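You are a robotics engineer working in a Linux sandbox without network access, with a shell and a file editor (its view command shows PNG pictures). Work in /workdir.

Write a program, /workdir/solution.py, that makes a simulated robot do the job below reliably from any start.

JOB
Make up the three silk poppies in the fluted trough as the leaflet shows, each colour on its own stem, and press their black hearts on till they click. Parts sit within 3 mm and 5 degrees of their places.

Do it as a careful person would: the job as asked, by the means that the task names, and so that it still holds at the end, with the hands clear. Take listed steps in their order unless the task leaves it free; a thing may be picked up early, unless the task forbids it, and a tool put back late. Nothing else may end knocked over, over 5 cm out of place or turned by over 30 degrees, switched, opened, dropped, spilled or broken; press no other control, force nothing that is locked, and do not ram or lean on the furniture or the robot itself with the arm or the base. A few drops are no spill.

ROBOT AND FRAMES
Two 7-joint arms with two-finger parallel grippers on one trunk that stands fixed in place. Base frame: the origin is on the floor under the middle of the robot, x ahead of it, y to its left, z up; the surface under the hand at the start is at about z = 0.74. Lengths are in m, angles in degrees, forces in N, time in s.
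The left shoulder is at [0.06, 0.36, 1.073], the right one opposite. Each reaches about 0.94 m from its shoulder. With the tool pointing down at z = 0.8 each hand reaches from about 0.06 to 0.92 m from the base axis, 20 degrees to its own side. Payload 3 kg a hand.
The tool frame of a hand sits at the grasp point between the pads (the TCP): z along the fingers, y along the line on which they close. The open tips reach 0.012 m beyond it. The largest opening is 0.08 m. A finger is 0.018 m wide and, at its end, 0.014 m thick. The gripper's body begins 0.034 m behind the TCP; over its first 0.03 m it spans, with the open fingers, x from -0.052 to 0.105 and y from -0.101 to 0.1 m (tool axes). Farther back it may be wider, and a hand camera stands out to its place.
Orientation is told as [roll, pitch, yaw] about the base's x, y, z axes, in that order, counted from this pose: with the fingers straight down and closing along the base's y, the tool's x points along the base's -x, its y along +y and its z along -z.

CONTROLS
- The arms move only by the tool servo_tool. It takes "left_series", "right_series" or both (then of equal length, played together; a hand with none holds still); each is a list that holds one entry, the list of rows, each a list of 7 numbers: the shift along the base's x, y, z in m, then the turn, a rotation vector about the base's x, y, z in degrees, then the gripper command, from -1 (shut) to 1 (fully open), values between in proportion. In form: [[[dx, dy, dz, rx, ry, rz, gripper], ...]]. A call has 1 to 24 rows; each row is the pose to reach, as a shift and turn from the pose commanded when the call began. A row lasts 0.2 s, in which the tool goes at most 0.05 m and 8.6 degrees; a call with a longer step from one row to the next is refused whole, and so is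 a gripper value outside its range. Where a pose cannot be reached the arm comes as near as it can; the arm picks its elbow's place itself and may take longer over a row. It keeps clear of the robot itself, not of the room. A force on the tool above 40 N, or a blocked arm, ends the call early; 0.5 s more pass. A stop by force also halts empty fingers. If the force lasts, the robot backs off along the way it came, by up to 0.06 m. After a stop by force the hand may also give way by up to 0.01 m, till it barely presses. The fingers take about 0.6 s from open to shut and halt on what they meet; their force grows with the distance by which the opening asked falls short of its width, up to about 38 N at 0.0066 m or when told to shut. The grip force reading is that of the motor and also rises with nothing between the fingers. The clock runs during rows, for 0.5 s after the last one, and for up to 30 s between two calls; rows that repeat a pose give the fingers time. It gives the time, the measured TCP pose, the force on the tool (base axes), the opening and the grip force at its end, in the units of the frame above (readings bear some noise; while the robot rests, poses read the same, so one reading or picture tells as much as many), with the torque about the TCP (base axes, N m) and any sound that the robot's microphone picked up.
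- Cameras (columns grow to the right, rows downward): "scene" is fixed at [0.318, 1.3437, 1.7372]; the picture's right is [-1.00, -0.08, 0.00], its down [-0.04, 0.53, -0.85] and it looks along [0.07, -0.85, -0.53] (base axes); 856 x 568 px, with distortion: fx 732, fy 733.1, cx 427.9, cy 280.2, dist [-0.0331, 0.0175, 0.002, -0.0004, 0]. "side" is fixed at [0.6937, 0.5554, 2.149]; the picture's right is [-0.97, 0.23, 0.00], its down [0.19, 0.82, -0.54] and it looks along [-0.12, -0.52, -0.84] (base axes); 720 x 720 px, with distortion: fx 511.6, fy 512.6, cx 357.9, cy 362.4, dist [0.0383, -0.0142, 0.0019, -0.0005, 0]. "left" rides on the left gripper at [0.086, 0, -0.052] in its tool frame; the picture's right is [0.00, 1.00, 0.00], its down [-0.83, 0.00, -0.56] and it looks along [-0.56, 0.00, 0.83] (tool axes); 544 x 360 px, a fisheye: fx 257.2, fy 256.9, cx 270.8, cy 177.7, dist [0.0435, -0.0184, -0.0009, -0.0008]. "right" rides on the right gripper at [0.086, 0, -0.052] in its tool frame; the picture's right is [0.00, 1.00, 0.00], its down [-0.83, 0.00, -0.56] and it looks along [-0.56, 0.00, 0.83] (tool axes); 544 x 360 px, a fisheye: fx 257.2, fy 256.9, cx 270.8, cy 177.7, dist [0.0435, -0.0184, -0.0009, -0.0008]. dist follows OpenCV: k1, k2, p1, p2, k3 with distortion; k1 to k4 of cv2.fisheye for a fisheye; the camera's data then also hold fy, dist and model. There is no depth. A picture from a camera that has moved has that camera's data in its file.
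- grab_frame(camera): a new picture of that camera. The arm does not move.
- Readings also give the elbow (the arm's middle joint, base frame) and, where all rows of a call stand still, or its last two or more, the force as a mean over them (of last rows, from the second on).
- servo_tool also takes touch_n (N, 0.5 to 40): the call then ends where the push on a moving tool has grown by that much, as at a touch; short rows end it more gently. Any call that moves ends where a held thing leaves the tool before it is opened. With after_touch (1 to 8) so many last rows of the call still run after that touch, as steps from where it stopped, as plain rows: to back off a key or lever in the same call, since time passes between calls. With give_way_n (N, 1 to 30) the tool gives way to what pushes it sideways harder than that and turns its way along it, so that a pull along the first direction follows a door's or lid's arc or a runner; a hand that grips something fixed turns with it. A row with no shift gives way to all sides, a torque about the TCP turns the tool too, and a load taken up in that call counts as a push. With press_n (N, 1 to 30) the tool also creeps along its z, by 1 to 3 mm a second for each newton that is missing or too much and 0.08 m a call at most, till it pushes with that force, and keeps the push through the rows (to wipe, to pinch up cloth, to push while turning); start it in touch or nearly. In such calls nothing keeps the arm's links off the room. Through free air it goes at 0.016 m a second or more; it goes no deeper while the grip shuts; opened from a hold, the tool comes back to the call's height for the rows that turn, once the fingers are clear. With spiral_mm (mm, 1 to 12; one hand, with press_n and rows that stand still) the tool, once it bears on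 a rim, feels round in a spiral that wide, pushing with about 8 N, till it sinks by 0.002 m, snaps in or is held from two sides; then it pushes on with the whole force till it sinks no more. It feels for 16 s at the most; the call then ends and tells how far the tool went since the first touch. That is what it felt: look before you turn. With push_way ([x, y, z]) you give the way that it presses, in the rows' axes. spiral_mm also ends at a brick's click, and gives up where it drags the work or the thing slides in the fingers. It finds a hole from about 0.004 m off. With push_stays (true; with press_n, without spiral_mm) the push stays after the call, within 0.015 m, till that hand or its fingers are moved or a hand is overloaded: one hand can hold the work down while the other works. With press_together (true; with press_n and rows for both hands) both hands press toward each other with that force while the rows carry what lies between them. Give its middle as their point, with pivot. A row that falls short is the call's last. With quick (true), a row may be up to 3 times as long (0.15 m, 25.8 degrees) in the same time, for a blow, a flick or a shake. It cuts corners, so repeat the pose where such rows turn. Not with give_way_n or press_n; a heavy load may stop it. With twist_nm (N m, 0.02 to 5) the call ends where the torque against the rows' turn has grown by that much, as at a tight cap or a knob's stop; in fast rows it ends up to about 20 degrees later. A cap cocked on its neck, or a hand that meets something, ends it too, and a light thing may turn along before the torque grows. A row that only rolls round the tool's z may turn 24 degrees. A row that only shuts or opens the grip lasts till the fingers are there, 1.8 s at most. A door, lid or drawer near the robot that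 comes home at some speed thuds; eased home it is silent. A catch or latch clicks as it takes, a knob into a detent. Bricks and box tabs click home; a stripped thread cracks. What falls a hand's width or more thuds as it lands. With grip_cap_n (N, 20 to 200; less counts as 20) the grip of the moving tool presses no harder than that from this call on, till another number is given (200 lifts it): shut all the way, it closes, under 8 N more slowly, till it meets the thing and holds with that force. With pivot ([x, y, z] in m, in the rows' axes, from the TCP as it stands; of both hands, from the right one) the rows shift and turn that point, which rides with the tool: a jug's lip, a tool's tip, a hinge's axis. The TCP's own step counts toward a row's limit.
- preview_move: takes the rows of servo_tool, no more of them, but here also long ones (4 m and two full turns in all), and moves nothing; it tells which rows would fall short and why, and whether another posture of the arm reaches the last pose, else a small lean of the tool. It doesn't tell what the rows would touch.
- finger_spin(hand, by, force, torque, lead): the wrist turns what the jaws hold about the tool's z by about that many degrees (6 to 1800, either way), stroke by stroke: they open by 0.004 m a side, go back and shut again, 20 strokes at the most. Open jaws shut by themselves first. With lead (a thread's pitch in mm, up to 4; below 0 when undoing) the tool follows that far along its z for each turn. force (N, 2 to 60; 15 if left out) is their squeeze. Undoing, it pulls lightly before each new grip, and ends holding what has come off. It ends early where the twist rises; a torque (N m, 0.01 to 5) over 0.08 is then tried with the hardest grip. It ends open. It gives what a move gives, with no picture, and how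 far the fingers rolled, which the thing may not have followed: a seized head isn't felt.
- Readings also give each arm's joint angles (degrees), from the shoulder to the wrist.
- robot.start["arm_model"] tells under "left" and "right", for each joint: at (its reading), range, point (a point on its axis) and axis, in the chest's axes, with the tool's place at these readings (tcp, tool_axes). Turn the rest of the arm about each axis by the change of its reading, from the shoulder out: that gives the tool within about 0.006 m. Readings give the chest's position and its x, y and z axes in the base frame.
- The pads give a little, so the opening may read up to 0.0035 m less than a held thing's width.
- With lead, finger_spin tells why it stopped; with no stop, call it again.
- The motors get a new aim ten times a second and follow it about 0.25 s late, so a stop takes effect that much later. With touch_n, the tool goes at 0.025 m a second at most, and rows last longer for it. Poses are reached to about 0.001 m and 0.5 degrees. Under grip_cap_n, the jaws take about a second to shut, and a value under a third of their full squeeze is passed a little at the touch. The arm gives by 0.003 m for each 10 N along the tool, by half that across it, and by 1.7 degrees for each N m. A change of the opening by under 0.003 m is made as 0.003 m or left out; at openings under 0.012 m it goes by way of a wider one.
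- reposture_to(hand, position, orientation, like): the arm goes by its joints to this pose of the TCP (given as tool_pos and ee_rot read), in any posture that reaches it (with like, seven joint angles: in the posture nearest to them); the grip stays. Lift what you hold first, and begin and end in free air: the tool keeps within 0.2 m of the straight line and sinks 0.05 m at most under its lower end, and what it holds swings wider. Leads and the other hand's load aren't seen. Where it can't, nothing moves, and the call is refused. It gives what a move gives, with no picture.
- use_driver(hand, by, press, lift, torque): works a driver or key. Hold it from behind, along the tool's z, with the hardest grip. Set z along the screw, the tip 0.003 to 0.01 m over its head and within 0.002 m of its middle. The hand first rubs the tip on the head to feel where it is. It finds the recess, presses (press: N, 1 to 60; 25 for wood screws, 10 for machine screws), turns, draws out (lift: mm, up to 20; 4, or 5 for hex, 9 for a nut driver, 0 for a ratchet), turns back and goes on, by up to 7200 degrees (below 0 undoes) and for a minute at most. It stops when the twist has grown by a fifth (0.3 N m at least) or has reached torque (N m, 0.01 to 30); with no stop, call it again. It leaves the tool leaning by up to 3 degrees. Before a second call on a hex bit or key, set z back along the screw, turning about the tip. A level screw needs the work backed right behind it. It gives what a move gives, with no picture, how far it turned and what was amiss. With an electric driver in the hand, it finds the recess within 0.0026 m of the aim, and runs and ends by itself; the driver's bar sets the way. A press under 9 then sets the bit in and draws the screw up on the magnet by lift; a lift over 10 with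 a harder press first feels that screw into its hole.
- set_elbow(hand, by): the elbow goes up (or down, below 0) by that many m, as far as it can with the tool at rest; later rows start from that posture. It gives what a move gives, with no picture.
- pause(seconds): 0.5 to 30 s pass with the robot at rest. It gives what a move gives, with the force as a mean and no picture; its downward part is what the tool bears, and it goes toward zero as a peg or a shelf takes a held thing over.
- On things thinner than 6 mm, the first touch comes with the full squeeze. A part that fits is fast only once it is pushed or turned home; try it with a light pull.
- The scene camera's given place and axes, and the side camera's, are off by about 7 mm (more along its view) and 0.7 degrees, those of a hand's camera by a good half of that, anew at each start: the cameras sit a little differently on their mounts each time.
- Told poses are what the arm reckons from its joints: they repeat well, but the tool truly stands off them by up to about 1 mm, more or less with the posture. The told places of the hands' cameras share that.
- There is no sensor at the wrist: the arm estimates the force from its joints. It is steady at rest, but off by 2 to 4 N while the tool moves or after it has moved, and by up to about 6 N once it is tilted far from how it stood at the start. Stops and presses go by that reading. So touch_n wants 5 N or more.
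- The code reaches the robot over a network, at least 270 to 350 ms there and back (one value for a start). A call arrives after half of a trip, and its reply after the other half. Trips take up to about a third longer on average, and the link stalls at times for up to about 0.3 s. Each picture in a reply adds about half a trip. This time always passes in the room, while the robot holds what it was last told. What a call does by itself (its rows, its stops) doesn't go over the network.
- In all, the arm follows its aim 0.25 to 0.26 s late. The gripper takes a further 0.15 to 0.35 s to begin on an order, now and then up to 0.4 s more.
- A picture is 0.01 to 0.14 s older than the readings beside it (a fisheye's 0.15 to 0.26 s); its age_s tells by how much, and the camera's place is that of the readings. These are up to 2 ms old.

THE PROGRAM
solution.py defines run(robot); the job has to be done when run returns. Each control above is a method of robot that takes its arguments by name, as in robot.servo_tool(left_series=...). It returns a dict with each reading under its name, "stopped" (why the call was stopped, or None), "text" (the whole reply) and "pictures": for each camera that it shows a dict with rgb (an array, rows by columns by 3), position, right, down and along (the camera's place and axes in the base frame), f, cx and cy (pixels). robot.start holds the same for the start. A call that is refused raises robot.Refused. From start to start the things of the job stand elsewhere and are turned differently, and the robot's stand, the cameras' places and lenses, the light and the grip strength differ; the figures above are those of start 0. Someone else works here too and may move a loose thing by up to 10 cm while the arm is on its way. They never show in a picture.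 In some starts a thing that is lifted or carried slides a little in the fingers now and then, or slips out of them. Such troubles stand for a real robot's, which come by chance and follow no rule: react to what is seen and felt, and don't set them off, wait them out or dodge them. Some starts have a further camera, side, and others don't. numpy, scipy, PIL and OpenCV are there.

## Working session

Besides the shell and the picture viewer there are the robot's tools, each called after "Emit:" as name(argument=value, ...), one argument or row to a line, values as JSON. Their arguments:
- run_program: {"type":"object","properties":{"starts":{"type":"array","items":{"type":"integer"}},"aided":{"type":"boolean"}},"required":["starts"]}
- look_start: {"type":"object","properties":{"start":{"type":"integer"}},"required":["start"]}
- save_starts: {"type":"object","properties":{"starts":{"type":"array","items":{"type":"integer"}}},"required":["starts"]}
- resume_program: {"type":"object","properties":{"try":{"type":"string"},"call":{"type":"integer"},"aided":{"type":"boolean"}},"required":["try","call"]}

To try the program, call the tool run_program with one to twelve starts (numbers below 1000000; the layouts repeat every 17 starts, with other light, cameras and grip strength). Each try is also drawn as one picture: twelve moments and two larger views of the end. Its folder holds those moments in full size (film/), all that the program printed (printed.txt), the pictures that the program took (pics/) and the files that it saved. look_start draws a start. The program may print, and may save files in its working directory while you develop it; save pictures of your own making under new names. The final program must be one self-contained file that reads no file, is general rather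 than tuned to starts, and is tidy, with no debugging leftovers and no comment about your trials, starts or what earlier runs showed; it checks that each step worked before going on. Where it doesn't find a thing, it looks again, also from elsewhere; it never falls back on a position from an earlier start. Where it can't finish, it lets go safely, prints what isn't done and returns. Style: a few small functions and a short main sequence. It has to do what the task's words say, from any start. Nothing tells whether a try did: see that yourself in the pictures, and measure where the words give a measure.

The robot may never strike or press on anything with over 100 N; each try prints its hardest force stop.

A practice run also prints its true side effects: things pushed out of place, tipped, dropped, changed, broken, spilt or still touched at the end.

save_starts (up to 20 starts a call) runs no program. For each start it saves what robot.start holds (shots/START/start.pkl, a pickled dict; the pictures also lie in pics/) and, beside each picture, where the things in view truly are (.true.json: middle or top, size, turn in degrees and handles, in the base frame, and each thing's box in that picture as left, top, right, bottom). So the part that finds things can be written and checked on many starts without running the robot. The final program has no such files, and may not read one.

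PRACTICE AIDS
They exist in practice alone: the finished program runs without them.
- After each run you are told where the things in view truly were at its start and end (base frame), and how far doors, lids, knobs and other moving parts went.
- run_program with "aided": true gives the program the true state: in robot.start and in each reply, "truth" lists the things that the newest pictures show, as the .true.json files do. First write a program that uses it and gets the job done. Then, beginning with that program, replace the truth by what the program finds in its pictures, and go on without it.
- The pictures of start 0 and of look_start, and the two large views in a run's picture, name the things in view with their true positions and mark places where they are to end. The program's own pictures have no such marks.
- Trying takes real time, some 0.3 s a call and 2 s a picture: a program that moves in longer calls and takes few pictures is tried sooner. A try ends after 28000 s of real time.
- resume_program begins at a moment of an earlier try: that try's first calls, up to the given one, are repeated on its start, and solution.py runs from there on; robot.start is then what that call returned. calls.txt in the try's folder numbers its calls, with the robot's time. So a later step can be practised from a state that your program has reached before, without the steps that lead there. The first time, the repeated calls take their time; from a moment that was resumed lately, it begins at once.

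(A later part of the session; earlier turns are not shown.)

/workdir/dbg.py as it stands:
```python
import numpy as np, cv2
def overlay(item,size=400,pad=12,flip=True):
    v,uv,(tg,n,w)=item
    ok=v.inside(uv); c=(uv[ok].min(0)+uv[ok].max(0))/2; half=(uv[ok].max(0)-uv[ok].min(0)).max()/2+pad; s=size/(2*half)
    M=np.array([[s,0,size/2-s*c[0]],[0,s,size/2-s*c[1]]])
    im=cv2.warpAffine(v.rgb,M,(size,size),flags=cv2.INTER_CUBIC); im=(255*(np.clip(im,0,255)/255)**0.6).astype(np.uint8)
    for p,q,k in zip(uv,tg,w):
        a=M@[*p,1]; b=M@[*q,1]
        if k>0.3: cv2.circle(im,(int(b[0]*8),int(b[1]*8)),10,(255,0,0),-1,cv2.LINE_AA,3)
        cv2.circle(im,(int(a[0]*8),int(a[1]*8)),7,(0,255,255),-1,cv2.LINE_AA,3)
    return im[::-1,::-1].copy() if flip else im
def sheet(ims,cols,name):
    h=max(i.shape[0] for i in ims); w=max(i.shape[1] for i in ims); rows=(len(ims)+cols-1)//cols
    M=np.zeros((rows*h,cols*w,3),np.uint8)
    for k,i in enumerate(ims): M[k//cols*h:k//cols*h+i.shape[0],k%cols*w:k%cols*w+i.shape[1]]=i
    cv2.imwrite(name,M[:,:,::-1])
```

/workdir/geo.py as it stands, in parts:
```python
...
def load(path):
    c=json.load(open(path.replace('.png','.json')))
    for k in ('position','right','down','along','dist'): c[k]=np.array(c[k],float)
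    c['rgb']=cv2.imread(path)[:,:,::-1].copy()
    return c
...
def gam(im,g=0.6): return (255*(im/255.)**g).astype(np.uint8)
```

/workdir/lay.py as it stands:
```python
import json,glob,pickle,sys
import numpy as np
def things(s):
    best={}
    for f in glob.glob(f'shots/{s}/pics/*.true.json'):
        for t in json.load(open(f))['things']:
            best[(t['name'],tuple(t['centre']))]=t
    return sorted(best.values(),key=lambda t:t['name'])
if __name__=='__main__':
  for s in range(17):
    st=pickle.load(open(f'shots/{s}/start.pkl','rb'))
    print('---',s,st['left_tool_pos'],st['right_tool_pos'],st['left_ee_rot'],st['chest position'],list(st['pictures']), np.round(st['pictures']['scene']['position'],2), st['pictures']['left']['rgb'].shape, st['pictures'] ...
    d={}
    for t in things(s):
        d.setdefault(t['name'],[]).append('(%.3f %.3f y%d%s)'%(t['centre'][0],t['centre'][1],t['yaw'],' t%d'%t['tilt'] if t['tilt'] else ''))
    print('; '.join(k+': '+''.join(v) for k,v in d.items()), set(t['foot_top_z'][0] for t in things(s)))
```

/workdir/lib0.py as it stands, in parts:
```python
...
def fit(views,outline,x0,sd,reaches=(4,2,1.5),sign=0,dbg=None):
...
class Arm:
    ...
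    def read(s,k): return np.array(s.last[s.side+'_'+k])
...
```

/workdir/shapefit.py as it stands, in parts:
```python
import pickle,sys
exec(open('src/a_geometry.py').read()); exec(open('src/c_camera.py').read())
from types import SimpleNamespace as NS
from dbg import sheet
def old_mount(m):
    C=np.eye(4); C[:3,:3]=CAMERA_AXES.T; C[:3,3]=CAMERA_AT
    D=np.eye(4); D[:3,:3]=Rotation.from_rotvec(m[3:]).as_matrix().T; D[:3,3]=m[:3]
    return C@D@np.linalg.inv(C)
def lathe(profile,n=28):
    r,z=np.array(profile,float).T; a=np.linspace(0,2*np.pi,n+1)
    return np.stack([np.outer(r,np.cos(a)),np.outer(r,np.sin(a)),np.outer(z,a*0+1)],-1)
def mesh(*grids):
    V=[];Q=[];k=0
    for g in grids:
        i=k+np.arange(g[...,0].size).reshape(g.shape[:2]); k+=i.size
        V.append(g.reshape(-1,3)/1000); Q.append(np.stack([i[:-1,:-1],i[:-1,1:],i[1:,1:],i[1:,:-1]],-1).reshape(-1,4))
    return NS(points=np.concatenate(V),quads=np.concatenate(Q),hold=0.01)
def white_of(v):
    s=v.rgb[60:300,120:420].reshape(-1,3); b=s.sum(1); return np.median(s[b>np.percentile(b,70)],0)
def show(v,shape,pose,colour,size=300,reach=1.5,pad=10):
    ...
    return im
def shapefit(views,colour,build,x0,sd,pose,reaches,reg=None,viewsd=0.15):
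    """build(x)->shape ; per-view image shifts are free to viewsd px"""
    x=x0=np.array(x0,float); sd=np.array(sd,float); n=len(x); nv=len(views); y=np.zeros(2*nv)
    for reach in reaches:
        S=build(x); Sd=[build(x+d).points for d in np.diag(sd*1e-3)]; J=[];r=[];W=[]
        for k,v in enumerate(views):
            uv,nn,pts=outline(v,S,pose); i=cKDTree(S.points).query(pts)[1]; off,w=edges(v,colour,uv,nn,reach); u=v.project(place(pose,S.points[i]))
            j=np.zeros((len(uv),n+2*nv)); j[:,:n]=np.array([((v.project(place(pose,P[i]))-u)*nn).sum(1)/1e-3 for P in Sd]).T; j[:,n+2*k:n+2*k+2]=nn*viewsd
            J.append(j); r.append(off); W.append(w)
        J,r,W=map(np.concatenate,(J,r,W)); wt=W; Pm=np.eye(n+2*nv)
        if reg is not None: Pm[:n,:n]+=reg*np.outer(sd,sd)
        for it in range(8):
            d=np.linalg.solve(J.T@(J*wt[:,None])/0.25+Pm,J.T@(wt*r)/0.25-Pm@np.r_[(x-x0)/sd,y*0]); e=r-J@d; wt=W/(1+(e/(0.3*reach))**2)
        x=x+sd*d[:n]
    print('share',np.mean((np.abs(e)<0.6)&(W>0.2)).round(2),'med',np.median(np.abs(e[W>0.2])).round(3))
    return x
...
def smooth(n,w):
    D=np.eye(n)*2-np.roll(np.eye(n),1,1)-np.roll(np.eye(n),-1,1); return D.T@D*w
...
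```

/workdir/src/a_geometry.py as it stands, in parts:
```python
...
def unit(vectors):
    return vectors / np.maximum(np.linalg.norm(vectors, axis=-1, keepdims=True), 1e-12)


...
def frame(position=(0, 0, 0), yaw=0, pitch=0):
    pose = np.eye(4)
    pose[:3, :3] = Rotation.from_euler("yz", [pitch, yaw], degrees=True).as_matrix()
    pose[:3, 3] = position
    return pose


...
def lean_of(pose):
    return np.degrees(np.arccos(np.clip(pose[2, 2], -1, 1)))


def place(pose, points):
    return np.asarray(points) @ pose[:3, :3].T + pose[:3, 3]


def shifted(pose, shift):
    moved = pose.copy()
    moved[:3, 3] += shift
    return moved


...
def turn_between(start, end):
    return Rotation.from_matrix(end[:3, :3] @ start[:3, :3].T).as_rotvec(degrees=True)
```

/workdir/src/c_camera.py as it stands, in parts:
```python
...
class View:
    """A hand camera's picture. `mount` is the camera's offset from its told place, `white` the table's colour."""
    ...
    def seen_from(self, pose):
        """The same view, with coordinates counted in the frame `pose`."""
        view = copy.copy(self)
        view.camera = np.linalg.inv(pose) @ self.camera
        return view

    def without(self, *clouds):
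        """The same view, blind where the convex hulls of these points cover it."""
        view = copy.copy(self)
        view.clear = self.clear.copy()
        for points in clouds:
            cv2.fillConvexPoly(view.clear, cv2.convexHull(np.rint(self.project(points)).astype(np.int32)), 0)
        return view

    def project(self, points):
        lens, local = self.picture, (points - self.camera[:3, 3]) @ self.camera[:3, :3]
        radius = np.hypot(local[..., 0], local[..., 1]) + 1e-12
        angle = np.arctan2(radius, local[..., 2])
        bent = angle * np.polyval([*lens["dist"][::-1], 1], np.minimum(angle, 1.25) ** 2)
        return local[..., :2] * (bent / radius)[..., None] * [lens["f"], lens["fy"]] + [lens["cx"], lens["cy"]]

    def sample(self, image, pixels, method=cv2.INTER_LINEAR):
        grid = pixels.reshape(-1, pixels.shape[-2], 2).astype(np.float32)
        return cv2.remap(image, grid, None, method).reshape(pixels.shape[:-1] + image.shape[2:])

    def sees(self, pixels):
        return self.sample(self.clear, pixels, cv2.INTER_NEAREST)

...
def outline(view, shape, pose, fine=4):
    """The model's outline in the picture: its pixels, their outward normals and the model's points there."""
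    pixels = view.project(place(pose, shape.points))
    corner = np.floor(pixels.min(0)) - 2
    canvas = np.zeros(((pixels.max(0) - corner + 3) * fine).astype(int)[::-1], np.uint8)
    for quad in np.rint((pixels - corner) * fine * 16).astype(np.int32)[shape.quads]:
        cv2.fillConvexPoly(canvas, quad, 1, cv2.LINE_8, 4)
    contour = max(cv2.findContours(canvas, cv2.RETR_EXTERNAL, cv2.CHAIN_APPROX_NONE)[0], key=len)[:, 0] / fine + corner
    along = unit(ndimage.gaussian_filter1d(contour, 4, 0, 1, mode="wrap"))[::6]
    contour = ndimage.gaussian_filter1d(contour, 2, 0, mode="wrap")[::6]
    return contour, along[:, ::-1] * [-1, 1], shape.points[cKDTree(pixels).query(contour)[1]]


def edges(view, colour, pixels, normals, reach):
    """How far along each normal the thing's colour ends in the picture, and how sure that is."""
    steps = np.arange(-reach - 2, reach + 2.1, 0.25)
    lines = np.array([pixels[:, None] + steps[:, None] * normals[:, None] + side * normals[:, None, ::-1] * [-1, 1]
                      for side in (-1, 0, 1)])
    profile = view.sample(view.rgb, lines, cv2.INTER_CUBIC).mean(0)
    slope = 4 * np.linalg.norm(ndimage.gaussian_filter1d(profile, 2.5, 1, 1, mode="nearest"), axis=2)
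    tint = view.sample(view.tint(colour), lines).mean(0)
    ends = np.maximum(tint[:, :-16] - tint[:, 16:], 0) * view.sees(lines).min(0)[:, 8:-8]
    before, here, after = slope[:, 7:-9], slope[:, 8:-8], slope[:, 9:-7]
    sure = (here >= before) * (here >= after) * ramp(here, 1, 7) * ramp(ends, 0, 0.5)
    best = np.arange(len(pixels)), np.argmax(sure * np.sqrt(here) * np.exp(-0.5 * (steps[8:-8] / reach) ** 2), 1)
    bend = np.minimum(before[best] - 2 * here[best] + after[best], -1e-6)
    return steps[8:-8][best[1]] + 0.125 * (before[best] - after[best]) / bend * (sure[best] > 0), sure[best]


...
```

View /workdir/v/a.png

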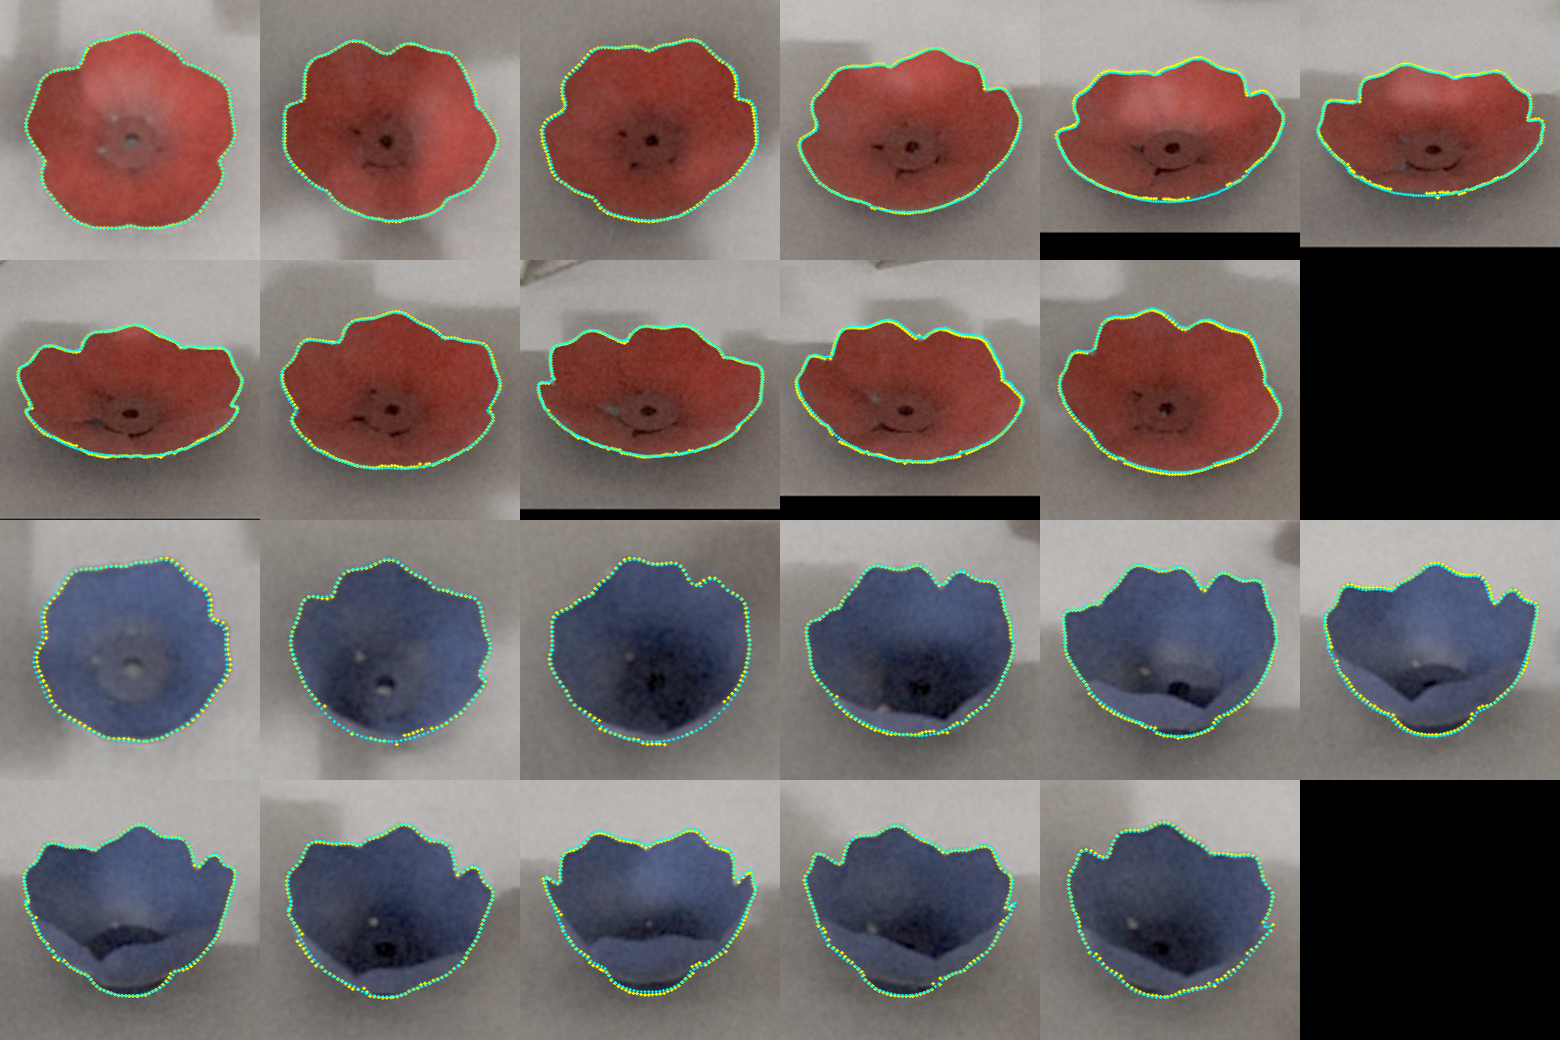

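```bash
cd /workdir && cat > t.py <<'E'
from shapefit import *
e=pickle.load(open('runs/018_start9/e.pkl','rb')); old=pickle.load(open('petal2.pkl','rb'))
def pet(hub,prof,rim,off):
    a=np.linspace(0,2*np.pi,61); rim=np.r_[rim,rim[0]]; u=np.linspace(0,1,8)[:,None]*rim; k=np.linspace(0,1,4)
    R=np.polyval(np.polyfit(k,prof[:4],3),u); Z=np.polyval(np.polyfit(k,prof[4:],3),u)
    S=mesh(lathe([(0,0),(hub[0],0),(hub[0],hub[1]),(0,hub[1])]),np.stack([R*np.cos(a),R*np.sin(a),Z],-1)); S.points+=np.array(off)/1000; return S
V={}
for kind,m in (('ring','mR'),('cup','mR'),('leaf','mL'),('calyx','mL'),('heart','mL'),('stem','mL')):
    V[kind]=[View(p,0.08,old_mount(e[m]),np.array([160,155,151.]) if m=='mR' else np.ones(3)) for p in e[kind]]
w=np.max([white_of(v) for v in V['calyx']],0); print(w)
for k in ('leaf','calyx','heart','stem'):
    for v in V[k]: v.white=w
reg=np.zeros((72,72)); reg[10:70,10:70]=smooth(60,30)
x=shapefit(V['ring'],'red',lambda x:pet(x[:2],x[2:10],x[10:70],[*x[70:],0]),np.r_[old['ring'][:70],0,0],np.r_[.1,.1,[1]*8,[.05]*60,1,1],frame((0.7845,-0.3247,0.7405),-73),(3,2,2,1.5,1.5),reg)
print(np.round(x,2).tolist()); rim=x[10:70]; xr=x
b=lambda x:pet(x[:2],x[2:10],1-(1-rim)*x[10],x[11:])
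pose=frame((0.5878,-0.3357,0.741),-32)
x=shapefit(V['cup'],'blue',b,np.r_[7.8,4,old['cup'][2:10],1,0,0,0],np.r_[.05,.1,[2]*8,.001,1,1,1],pose,(4,3,2,2,1.5,1.5))
print(np.round(x,2).tolist())
ims=[show(v,b(x),pose,'blue',260) for v in V['cup'][3:9]]
print([int(round(100*r)) for r in rim])
from lay import things
for t in things(9):
    if 'stem' in t['name'] or 'leaf' in t['name'] or 'calyx' in t['name']: print(t['name'],t['centre'],t['yaw'],t['size'])
from geo import gam
for kind in ('leaf','calyx','heart'):
    A=sum(np.eye(3)-np.outer(v.camera[:3,2],v.camera[:3,2]) for v in V[kind]); print(kind,[v.tool[:3,3].round(3).tolist() for v in V[kind][:3]])
ims+=[cv2.resize(gam(v.picture['rgb'],0.6)[::-1,::-1][:,92:452],(260,260)) for v in V['stem']]
sheet(ims,6,'v/a.png')
E
python3 t.py
```

```text
[150. 144. 139.]
share 0.91 med 0.172
[7.8, 5.0, 7.07, 17.59, 24.26, 28.78, 1.38, 7.52, 10.55, 14.72, 1.02, 1.07, 1.05, 0.99, 0.92, 0.89, 0.81, 0.86, 0.91, 0.93, 0.99, 1.05, 1.06, 1.02, 0.99, 0.99, 1.0, 0.95, 0.78, 0.78, 0.89, 1.0, 1.05, 1.04, 1.0, 1.0, 1.05, 1.05, 0.98, 0.86, 0.76, 0.83, 0.97, 1.0, 0.99, 0.99, 1.04, 1.07, 1.06, 1.01, 0.92, 0.85, 0.77, 0.85, 0.91, 0.96, 0.99, 1.05, 1.06, 1.03, 0.99, 0.99, 0.99, 0.94, 0.79, 0.84, 0.95, 1.0, 0.98, 0.98, 0.02, -0.01]
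share 0.82 med 0.234
[7.83, 4.0, 6.11, 15.44, 18.55, 19.86, 2.7, 10.72, 16.57, 22.6, 1.0, 0.49, 0.13, -1.2]
[102, 107, 105, 99, 92, 89, 81, 86, 91, 93, 99, 105, 106, 102, 99, 99, 100, 95, 78, 78, 89, 100, 105, 104, 100, 100, 105, 105, 98, 86, 76, 83, 97, 100, 99, 99, 104, 107, 106, 101, 92, 85, 77, 85, 91, 96, 99, 105, 106, 103, 99, 99, 99, 94, 79, 84, 95, 100, 98, 98]
flower calyx [0.603, 0.04, 0.744] -98.0 [0.019, 0.019, 0.009]
flower calyx [0.744, 0.139, 0.744] -63.0 [0.019, 0.019, 0.009]
flower calyx [0.671, 0.213, 0.744] -27.0 [0.019, 0.019, 0.009]
leaf pair [0.791, 0.153, 0.748] -77.0 [0.073, 0.015, 0.017]
leaf pair [0.748, 0.253, 0.748] -49.0 [0.073, 0.015, 0.017]
leaf pair [0.671, 0.389, 0.748] 2.0 [0.073, 0.015, 0.017]
long stem [0.86, 0.299, 0.842] -90.0 [0.012, 0.012, 0.196]
medium stem [0.86, 0.247, 0.827] -90.0 [0.012, 0.012, 0.166]
short stem [0.86, 0.198, 0.812] -90.0 [0.012, 0.012, 0.136]
leaf [[0.709, 0.389, 0.79], [0.691, 0.407, 0.786], [0.691, 0.372, 0.786]]
calyx [[0.709, 0.207, 0.786], [0.695, 0.227, 0.781], [0.688, 0.192, 0.781]]
heart [[0.676, 0.328, 0.793], [0.658, 0.346, 0.788], [0.658, 0.311, 0.788]]
```

View /workdir/v/a.png

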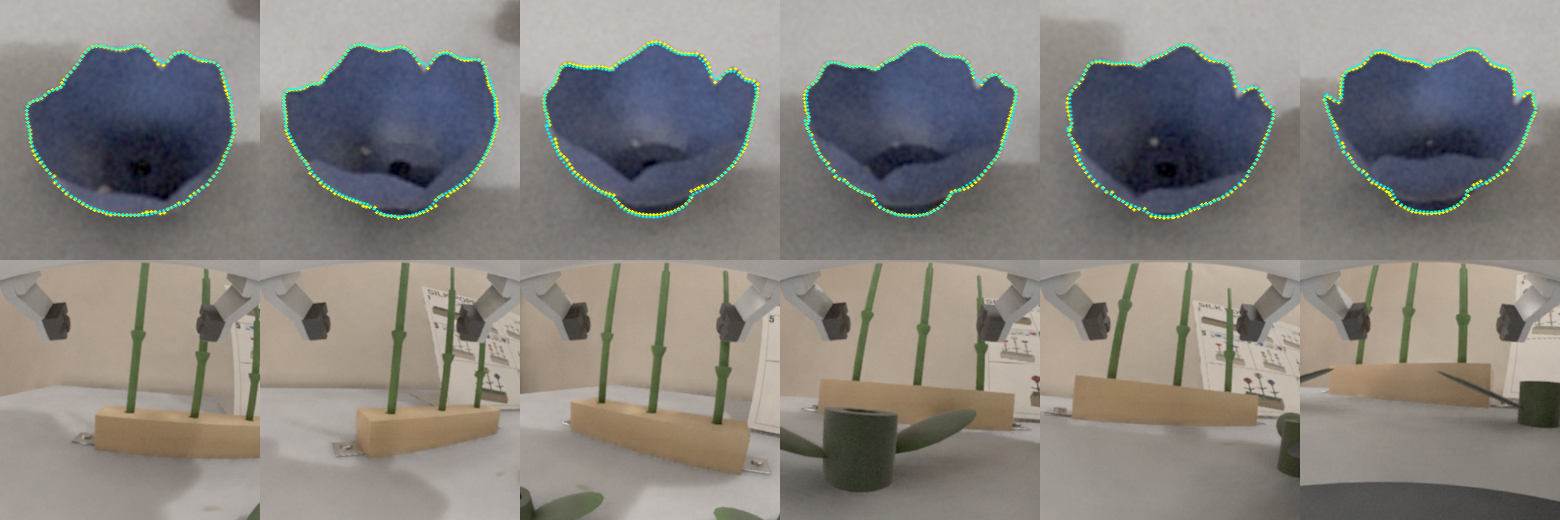

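```bash
cd /workdir && cat >> t.py <<'E'
x=shapefit(V['cup'],'blue',b,np.r_[7.8,4,old['cup'][2:10],1,0,0,0],np.r_[.05,.1,[2]*8,.3,1,1,1],pose,(4,3,2,2,1.5,1.5),viewsd=0.5)
print(np.round(x,2).tolist())
def stem(L,c,x):
    r,rt,rt2,tip,rc,cone,up=x
    prof=[(0,0),(r,0)]+[(r,z) for z in np.linspace(6,c-cone,8)]+[(rc,c),(r,c+up)]+[(r,z) for z in np.linspace(c+8,L-tip,10)]+[(rt,z) for z in np.linspace(L-tip,L-3,5)]+[(rt2,L),(0,L)]
    return mesh(lathe(prof,12))
ims=[]
for L,c,y in ((196,84,0.299),(166,73,0.247),(136,62,0.198)):
    x0=[3,1.9,1.5,27,5.5,8,1]; S=stem(L,c,x0); S.hold=L/2000
    vs=[v.without(*[place(v.tool,np.array(list(itertools.product((-.011,.011),(s*.04,s*.065),(-.04,.012))))) for s in(1,-1)]) for v in V['stem']]
    pose,q=fit(vs,NS(shape=S,colour='green'),frame((0.86,y,0.744)),[2,2,1,2,2,.01],(8,6,4,3,2,1.5)); print(pose[:3,3].round(4),lean_of(pose),q)
    x=shapefit(vs,'green',lambda x:stem(L+x[8],x[7],x[:7]),x0+[c,0],[.2,.2,.5,1,1,2,1,2,1],pose,(3,2,2,1.5,1.5),viewsd=0.5); print(x.round(2))
    ims.append(show(vs[3],stem(L+x[8],x[7],x[:7]),pose,'green',500))
sheet(ims,3,'v/a.png')
E
python3 t.py | tail -12; python3 - <<'E'
import pickle,cv2,numpy as np
from geo import gam
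from dbg import sheet
ims=[]
for r,idx in (('010',(0,3,6)),('013',(0,3,6)),('014',(0,2,4)),('017',(0,3,6))):
    L=pickle.load(open(f'runs/{r}_start9/e.pkl','rb'))
    ims+=[cv2.resize(gam(L[i]['rgb'],0.6)[::-1,::-1][:300,122:422],None,fx=1.3,fy=1.3,interpolation=cv2.INTER_CUBIC) for i in idx]
sheet(ims,4,'v/b.png')
E
```

```text
heart [[0.676, 0.328, 0.793], [0.658, 0.346, 0.788], [0.658, 0.311, 0.788]]
share 0.85 med 0.22
[7.84, 4.0, 4.66, 14.88, 18.41, 19.83, 2.31, 10.09, 16.16, 22.57, 0.95, 0.29, 0.16, -1.04]
[0.8608 0.3028 0.7466] 2.1970366254711577 0.4619019492025989
share 0.62 med 0.08
[ 3.36  1.9   1.5  27.    6.15  7.8   2.39 86.11  0.  ]
[0.8605 0.2506 0.7459] 2.0375501302721806 0.4808139534883721
share 0.68 med 0.104
[ 3.36  1.9   1.35 26.97  6.2   7.65  1.95 74.43 -0.71]
[0.8607 0.1988 0.7447] 0.46215398789339235 0.46316557257476293
share 0.57 med 0.13
[ 3.37  1.89  1.45 26.8   6.12  7.83  1.42 63.78 -0.11]
```

View /workdir/v/a.png

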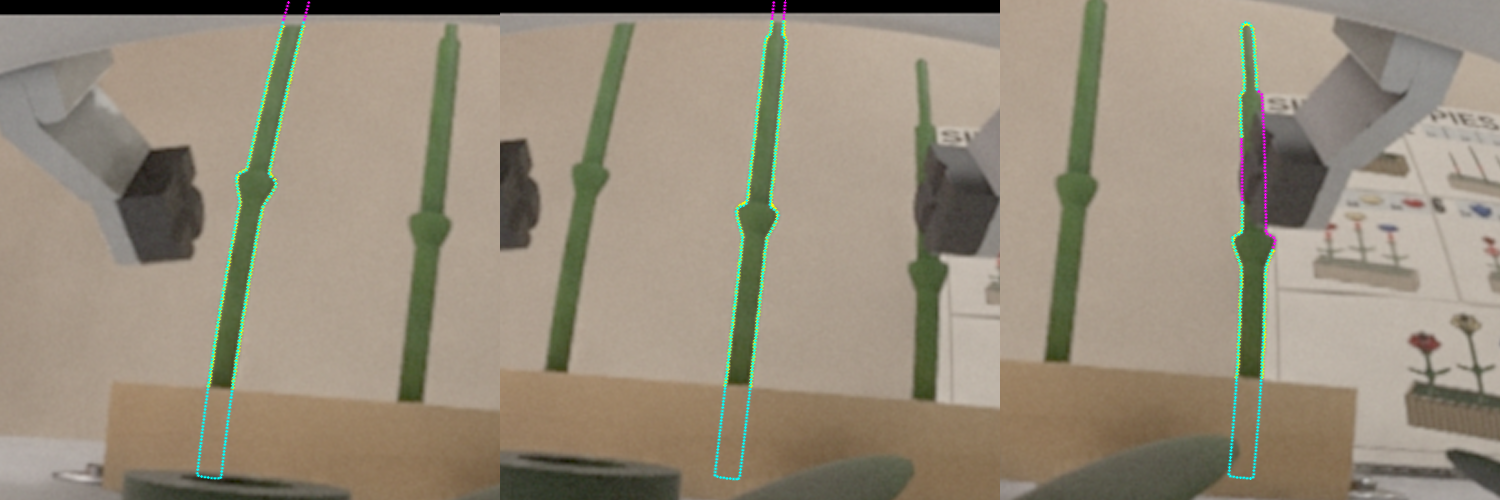

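View /workdir/v/b.png

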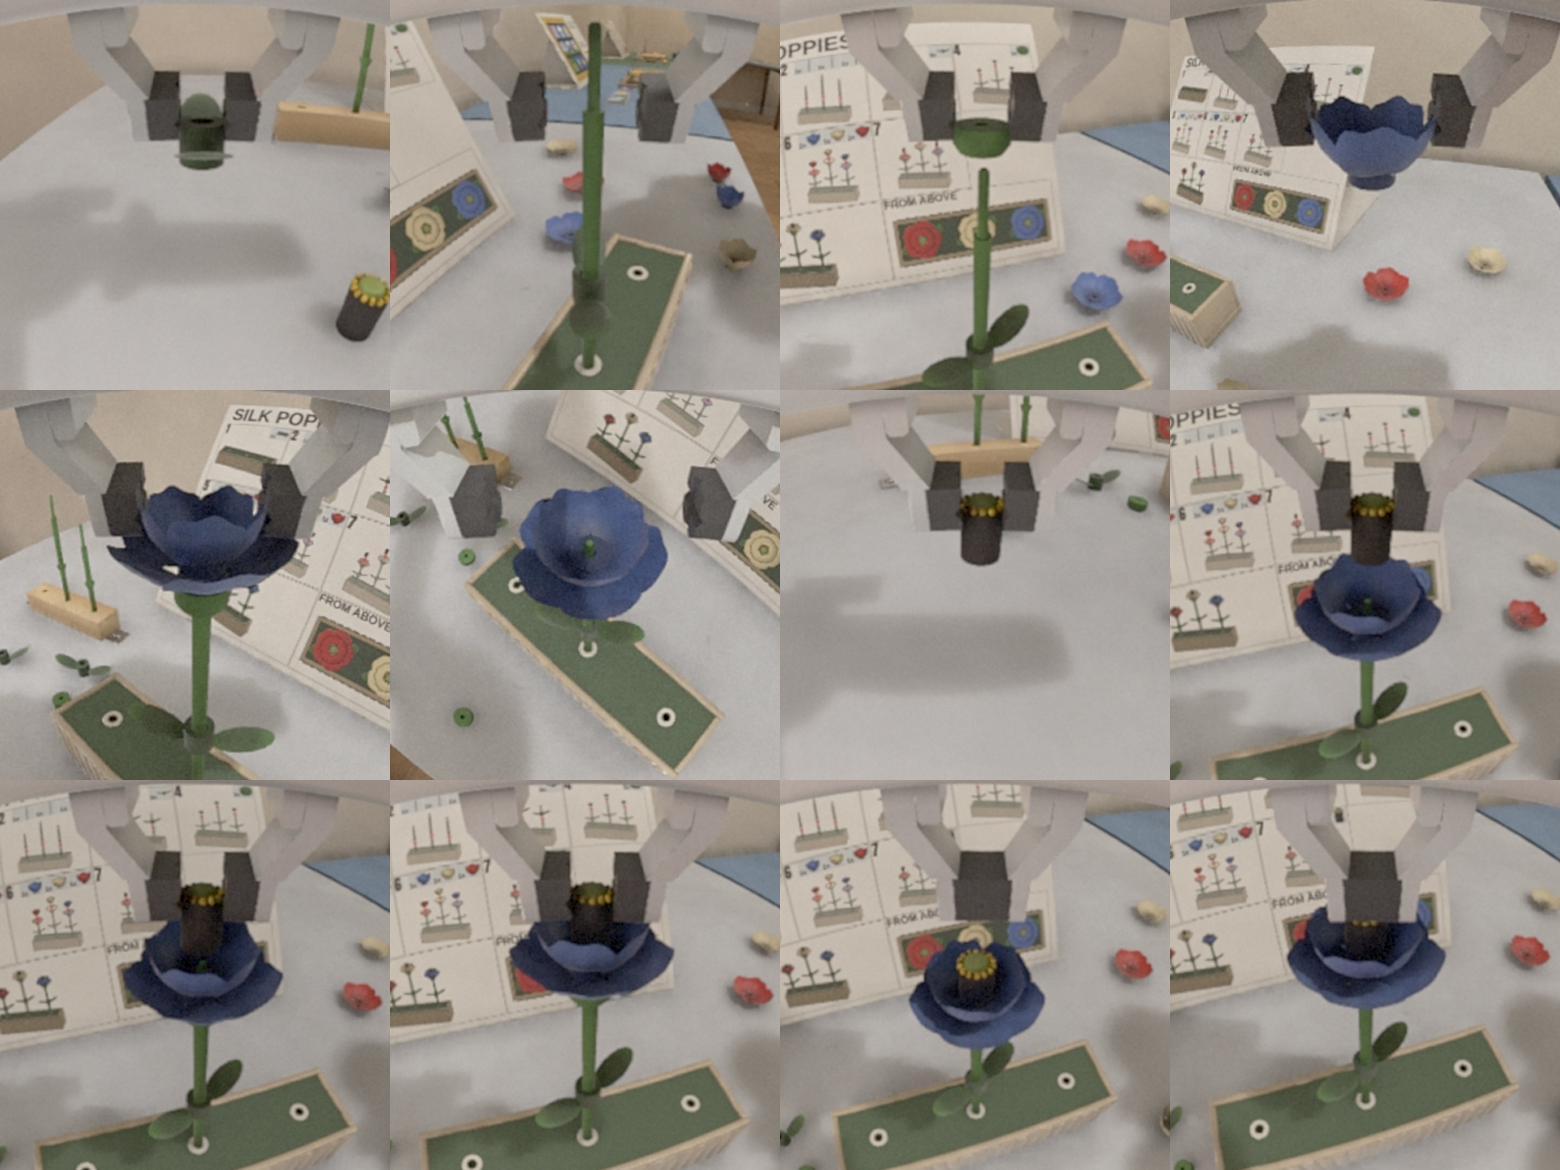

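```bash
cd /workdir
cat > t.py <<'E'
from shapefit import *
M=pickle.load(open('mounts.pkl','rb')); print(len(M),[type(x) for x in M[0]])
def pad(x,side,gap=80):
    x0,x1,yi,yt,yb,z0,z1,yf=x; g=gap/2
    ring=lambda X,d:[(X,side*(g+yi+d),z0),(X,side*(g+yt),z0),(X,side*(g+yb),z1),(X,side*(g+yi+d),z1),(X,side*(g+yi+d),z0)]
    mid=lambda X:[(X,side*(g+5),3)]*5
    return mesh(np.array([mid(x0),ring(x0,yf),ring(x1,0),mid(x1)],float))
V=[]
for d in M:
    vs=[View(p,0.08,old_mount(d[3]),np.ones(3)) for p in d[2]]; w=white_of(vs[0])
    for v in vs: v.white=w
    V.append([v.seen_from(v.tool) for v in vs])
x0=np.array([-9,7.8,0,11,8,-4.85,10.5,0]); ims=[]
for k in (0,3,7,12,15,20):
    for s in (1,-1): ims.append(show(V[k][0],pad(x0,s),np.eye(4),'dark',260,reach=4))
sheet(ims,6,'v/a.png')
E
python3 t.py
```

```text
22 [<class 'str'>, <class 'str'>, <class 'list'>, <class 'numpy.ndarray'>, <class 'int'>, <class 'numpy.float64'>]
```

View /workdir/v/a.png

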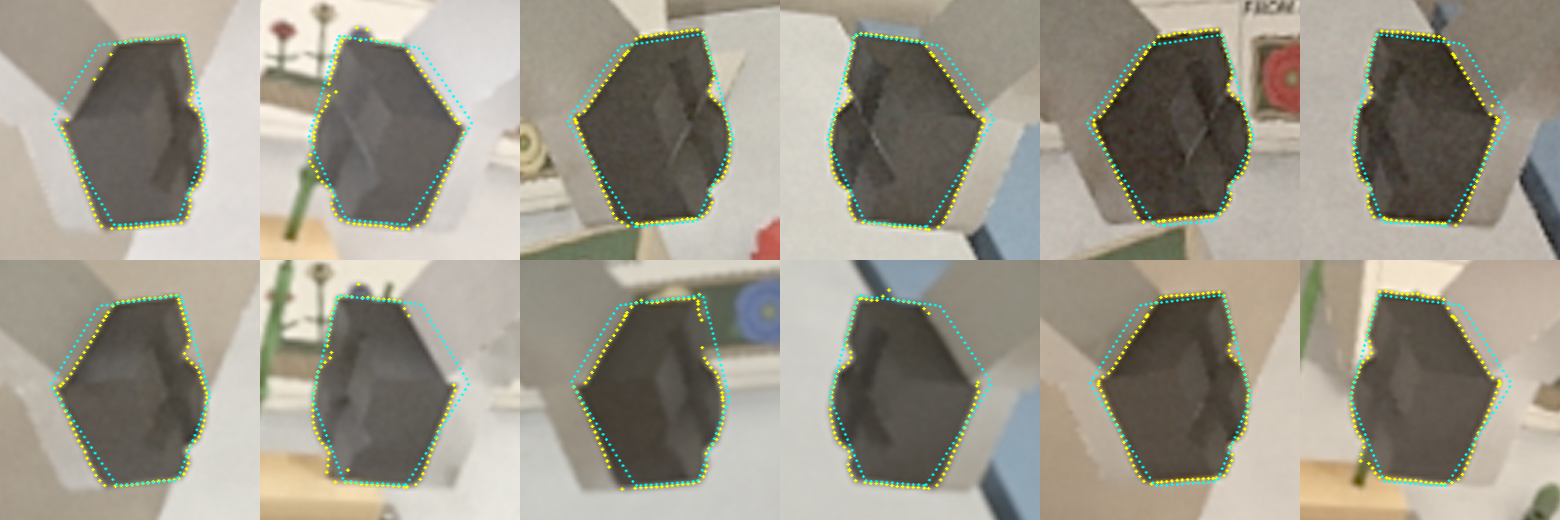

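```bash
cd /workdir && cat > src/b_shapes.py <<'E'


# ---------------------------------------------------------------- the parts (sizes in mm)

RIM = np.array([102, 107, 105, 99, 92, 89, 81, 86, 91, 93, 99, 105, 106, 102, 99, 99, 100, 95, 78, 78,
                89, 100, 105, 104, 100, 100, 105, 105, 98, 86, 76, 83, 97, 100, 99, 99, 104, 107, 106, 101,
                92, 85, 77, 85, 91, 96, 99, 105, 106, 103, 99, 99, 99, 94, 79, 84, 95, 100, 98, 98, 102]) / 100


def sweep(radii, heights):
    angles = np.linspace(0, 2 * np.pi, radii.shape[1])
    return np.stack([radii * np.cos(angles), radii * np.sin(angles), heights], -1)


def lathe(*profile, sides=24):
    return sweep(*np.array(profile, float).T[..., None].repeat(sides + 1, -1))


def petals(radii, heights):
    """Five petals: a bowl through four points of its profile, cut off along the wavy rim."""
    out = np.linspace(0, 1, 7)[:, None] * RIM
    return sweep(*(np.polyval(np.polyfit(np.linspace(0, 1, 4), values, 3), out) for values in (radii, heights)))


def blade(side):
    out, across = np.meshgrid((1 - np.cos(np.linspace(0, np.pi, 15))) / 2, [-1, 0, 1])
    return np.stack([side * (6 + 29.7 * out), 15.6 * across * np.sqrt(out - out ** 2), 5.1 + 10.6 * out + 1 - 2 * across ** 2], -1)


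def rod(length, collar):
    steps = [(3.36, 0, collar - 8), (6.15, collar, collar), (3.36, collar + 2, length - 27), (1.9, length - 27, length - 3)]
    profile = [(radius, z) for radius, low, high in steps for z in np.linspace(low, high, 1 + int(high - low) // 6)]
    return lathe((0, 0), *profile, (1.45, length), (0, length), sides=12)


def slab(low, high, step=6):
    """A box, as a stack of rings round its z."""
    xs, ys, zs = (np.linspace(a, b, 2 + int(b - a) // step) for a, b in zip(low, high))
    ring = [(x, ys[0]) for x in xs] + [(xs[-1], y) for y in ys] + [(x, ys[-1]) for x in xs[::-1]] + [(xs[0], y) for y in ys[::-1]]
    lid = np.array([(x, ys.mean()) for x, _ in ring])
    return np.array([np.insert(np.array(rim), 2, z, 1) for rim, z in [(lid, zs[0]), *((ring, z) for z in zs), (lid, zs[-1])]])


class Shape:
    """A mesh. `hold` is the height at which it is gripped, `width` its width there, and `spin` the turn that
    makes it look the same again (0 if it is round)."""

    def __init__(self, *grids, hold=0, width=0, spin=0):
        self.hold, self.width, self.spin = hold / 1000, width / 1000, spin
        self.points = np.concatenate([grid.reshape(-1, 3) for grid in grids]) / 1000
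        self.height = self.points[:, 2].max()
        self.sparse = self.points[np.unique(np.rint(self.points / 0.005), axis=0, return_index=True)[1]]
        quads, first = [], 0
        for grid in grids:
            index = first + np.arange(grid.size // 3).reshape(grid.shape[:2])
            quads.append(np.stack([index[:-1, :-1], index[:-1, 1:], index[1:, 1:], index[1:, :-1]], -1).reshape(-1, 4))
            first += index.size
        self.quads = np.concatenate(quads)


SHAPES = {
    "short stem": Shape(rod(136, 63.5), hold=98, width=6),
    "medium stem": Shape(rod(166, 74.5), hold=128, width=6),
    "long stem": Shape(rod(196, 86), hold=158, width=6),
    "leaves": Shape(lathe((0, 0), (7.3, 0), (7.3, 14), (0, 14)), blade(1), blade(-1), hold=13, width=14, spin=180),
    "calyx": Shape(lathe((0, 0), (7.2, 0), (9.25, 3), (9.5, 9), (0, 9)), hold=6, width=17),
    "ring": Shape(lathe((0, 0), (7.8, 0), (7.8, 5), (0, 5)), petals((7.07, 17.59, 24.26, 28.78), (1.38, 7.52, 10.55, 14.72)),
                  hold=12, width=55.5, spin=72),
    "cup": Shape(lathe((0, 0), (7.8, 0), (7.8, 4), (0, 4)), petals((6.11, 15.44, 18.55, 19.86), (2.2, 10.2, 16.1, 22.1)),
                 hold=19, width=36, spin=72),
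    "heart": Shape(lathe((0, 0), (7.1, 0), (7.1, 17.5), (7.8, 19), (7.3, 20.5), (4, 22.3), (0, 23)), hold=20, width=14),
    "foam": Shape(slab((-118, -28, 52.5), (118, 28, 52.5)), hold=52, spin=180),
    "eyelet": Shape(lathe((0, 0), (7.4, 0))),
    "trough": Shape(slab((-124, -34, 0), (124, 34, 54))),
    "rack": Shape(slab((-78, -18, 0), (78, 18, 30))),
    "pads": Shape(slab((-9, 40, -4.85), (7.8, 49.6, 10.5)), slab((-9, -49.6, -4.85), (7.8, -40, 10.5))),
}


class Thing:
    def __init__(self, kind, colour, pose=None):
        self.kind, self.colour, self.pose, self.shape = kind, colour, pose, SHAPES[kind]

    def __str__(self):
        return f"{self.colour} {self.kind}"
E
python3 - <<'E'
s=open('src/c_camera.py').read()
old=s[s.index("    contour = max(cv2.findContours"):s.index("def edges")]
new='''    loops = [loop[:, 0] / fine + corner for loop in cv2.findContours(canvas, cv2.RETR_EXTERNAL, cv2.CHAIN_APPROX_NONE)[0]]
    along = np.concatenate([unit(ndimage.gaussian_filter1d(loop, fine, 0, 1, mode="wrap"))[::6] for loop in loops])
    contour = np.concatenate([ndimage.gaussian_filter1d(loop, fine / 2, 0, mode="wrap")[::6] for loop in loops])
    return contour, along[:, ::-1] * [-1, 1], shape.points[cKDTree(pixels).query(contour)[1]]


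'''
s=s.replace(old,new)
s+='''

def grid(radius, step, depth=0):
    across, down = (np.arange(-(size // step), size // step + 1) * step / 1000 for size in (radius, depth))
    return np.stack(np.meshgrid(across, across, down), -1).reshape(-1, 3)


def search(views, thing, poses, shifts):
    """Of these poses and shifts, the one at which the thing's colour best ends at its outline, and how well."""
    found = []
    for pose in poses:
        total, seen = np.zeros((2, len(shifts)))
        for view in views:
            pixels, normals, points = outline(view, thing.shape, pose, fine=2)
            points = place(pose, points)
            pixels = pixels + view.project(points + shifts[:, None]) - view.project(points)
            inner, outer, tint = pixels - 1.3 * normals, pixels + 2.5 * normals, view.tint(thing.colour)
            visible = view.sees(inner) * view.sees(outer)
            total += ((view.sample(tint, inner) - view.sample(tint, outer)) * visible).sum(1)
            seen += np.maximum(visible.sum(1), len(points) / 3)
        found.append((shifted(pose, shifts[np.argmax(total / seen)]), np.max(total / seen)))
    return max(found, key=lambda pair: pair[1])
'''
open('src/c_camera.py','w').write(s)
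E
cat > load.py <<'E'
import glob,pickle
for f in sorted(glob.glob('/workdir/src/[a-y]_*.py')): exec(compile(open(f).read(),f,'exec'))
s=open('/workdir/shapefit.py').read()
from dbg import sheet
exec(s[s.index('def old_mount'):s.index('def lathe')]); exec(s[s.index('def white_of'):s.index('def shapefit')])
E
cat > t.py <<'E'
from load import *
import time
M=pickle.load(open('mounts.pkl','rb')); D=[]; ims=[]
pads=Thing('pads','dark')
for d in M:
    vs=[View(p,0.08,np.eye(4),np.ones(3)) for p in d[2]]; w=white_of(vs[0])
    for v in vs: v.white=w
    vs=[v.seen_from(v.tool) for v in vs]; t=time.time()
    P,sc=search(vs[:1],pads,[np.eye(4)],grid(10,1.25,10)); P0=P
    P,q=fit(vs,pads,P,[3,3,3,.3,.3,.3],(3,2,1.5))
    each=[fit([v],pads,P0,[3,3,3,.3,.3,.3],(3,2,1.5))[0][:3,3] for v in vs]
    E=np.linalg.inv(old_mount(d[3]))
    print(d[0],d[1][0],round(sc,2),round(q,2),(P[:3,3]*1000).round(1),'vs eyelet',((P-E)[:3,3]*1000).round(1),turn_between(E,P).round(2),'rep',((each[0]-each[1])*1000).round(2),round(time.time()-t,1)); D.append(np.r_[(P-E)[:3,3]*1000,turn_between(E,P)])
    ims.append(show(vs[0],pads.shape,P,'dark',700)[270:430])
print(np.mean(D,0).round(2),np.std(D,0).round(2))
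sheet(ims[:12],2,'v/a.png')
E
python3 t.py
```

```text
102 l 0.58 0.64 [-3.7 -4.7  0.9] vs eyelet [-0.1  0.5  0.5] [ 0.28 -0.09  0.29] rep [ 0.09 -0.05 -0.01] 0.1
102 r 0.61 0.63 [-4.1  2.1 -1.3] vs eyelet [-0.5  0.9  1. ] [0.22 0.46 0.34] rep [ 0.03 -0.01 -0.03] 0.1
103 l 0.75 0.72 [ 3.   2.3 -9.3] vs eyelet [-0.1 -0.2 -0.4] [-0.32  0.04  0.12] rep [0.05 0.1  0.26] 0.1
103 r 0.62 0.71 [ 2.7  0.2 -5.1] vs eyelet [ 0.5  0.  -0.5] [-0.31 -0.29  0.11] rep [-0.03  0.04  0.01] 0.1
104 l 0.64 0.6 [ 0.5  0.1 -3.4] vs eyelet [0.1 0.4 0.2] [-0.28 -0.43 -0.19] rep [ 0.86 -0.47 -0.55] 0.1
104 r 0.6 0.69 [-1.4  0.1 -1.4] vs eyelet [ 0.3  0.6 -0.7] [ 0.31 -0.13 -0.27] rep [-0.11  0.1   0.07] 0.1
106 l 0.61 0.66 [ 1.3 -0.5  2.4] vs eyelet [ 0.2  0.4 -0.8] [ 0.14 -0.    0.19] rep [-0.01 -0.   -0.01] 0.1
106 r 0.72 0.74 [ 1.   7.3 -0.7] vs eyelet [ 0.3  0.2 -0.7] [ 0.05 -0.24  0.32] rep [-0.01  0.03  0.01] 0.1
107 l 0.63 0.69 [-0.4 -5.1 -1.3] vs eyelet [ 0.   0.2 -0.9] [0.09 0.28 0.11] rep [ 0.06  0.01 -0.06] 0.1
107 r 0.57 0.69 [-2.7 -2.1  3. ] vs eyelet [-0.6 -0.1 -1.4] [-0.07 -0.14 -0.05] rep [-0.04  0.03  0.03] 0.1
108 l 0.7 0.67 [ 4.1 -0.3 -1.3] vs eyelet [ 0.9 -0.1  1.2] [ 0.02 -0.57  0.14] rep [-0.01  0.    0.  ] 0.1
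108 r 0.67 0.69 [-3.   1.5  4.6] vs eyelet [ 0.5  0.1 -0.5] [-0.01  0.06  0.16] rep [ 0.03  0.07 -0.01] 0.1
109 l 0.65 0.65 [-0.7  2.4  4. ] vs eyelet [ 0.5  0.4 -0.3] [0.02 0.05 0.18] rep [-0.01 -0.03  0.02] 0.1
109 r 0.56 0.61 [ 6.1  0.8 -4.5] vs eyelet [-0.5  0.4  0.2] [-0.3  -0.18 -0.19] rep [-0.07  0.02  0.05] 0.1
110 l 0.58 0.64 [-3.7  0.   2.6] vs eyelet [ 0.6  0.2 -0.2] [0.08 0.2  0.07] rep [-0.    0.01  0.1 ] 0.1
110 r 0.58 0.65 [ 0.4 -2.3  1.8] vs eyelet [ 0.8  0.3 -0.3] [-0.07 -0.08 -0.06] rep [-0.04  0.01  0.05] 0.1
112 l 0.7 0.68 [-2.7  2.   4.1] vs eyelet [0.1 0.5 0.2] [0.29 0.14 0.12] rep [-0.03  0.03  0.04] 0.1
112 r 0.61 0.59 [-0.3 -1.2  0.6] vs eyelet [-0.9 -0.5  0.7] [-0.17 -0.48 -0.03] rep [-0.93  0.5   0.66] 0.1
114 l 0.39 0.56 [  4.8  -0.1 -13.5] vs eyelet [-0.8 -1.3 -0.4] [-0.69  0.19 -0.71] rep [-1.59 -0.98  1.07] 0.1
114 r 0.54 0.62 [-2.6  0.3  1.4] vs eyelet [0.3 0.  0. ] [-0.05  0.05 -0.29] rep [ 0.01 -0.05  0.02] 0.1
116 l 0.71 0.68 [ 0.5 -0.2  1.3] vs eyelet [ 0.   0.1 -0.5] [ 0.02 -0.13  0.08] rep [-0.01 -0.04 -0.  ] 0.1
116 r 0.59 0.64 [2.9 2.1 0.1] vs eyelet [ 0.3 -0.  -0.2] [ 0.09 -0.16  0.29] rep [ 0.04 -0.06 -0.09] 0.1
[ 0.09  0.14 -0.17 -0.03 -0.07  0.03] [0.49 0.43 0.62 0.23 0.24 0.24]
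```

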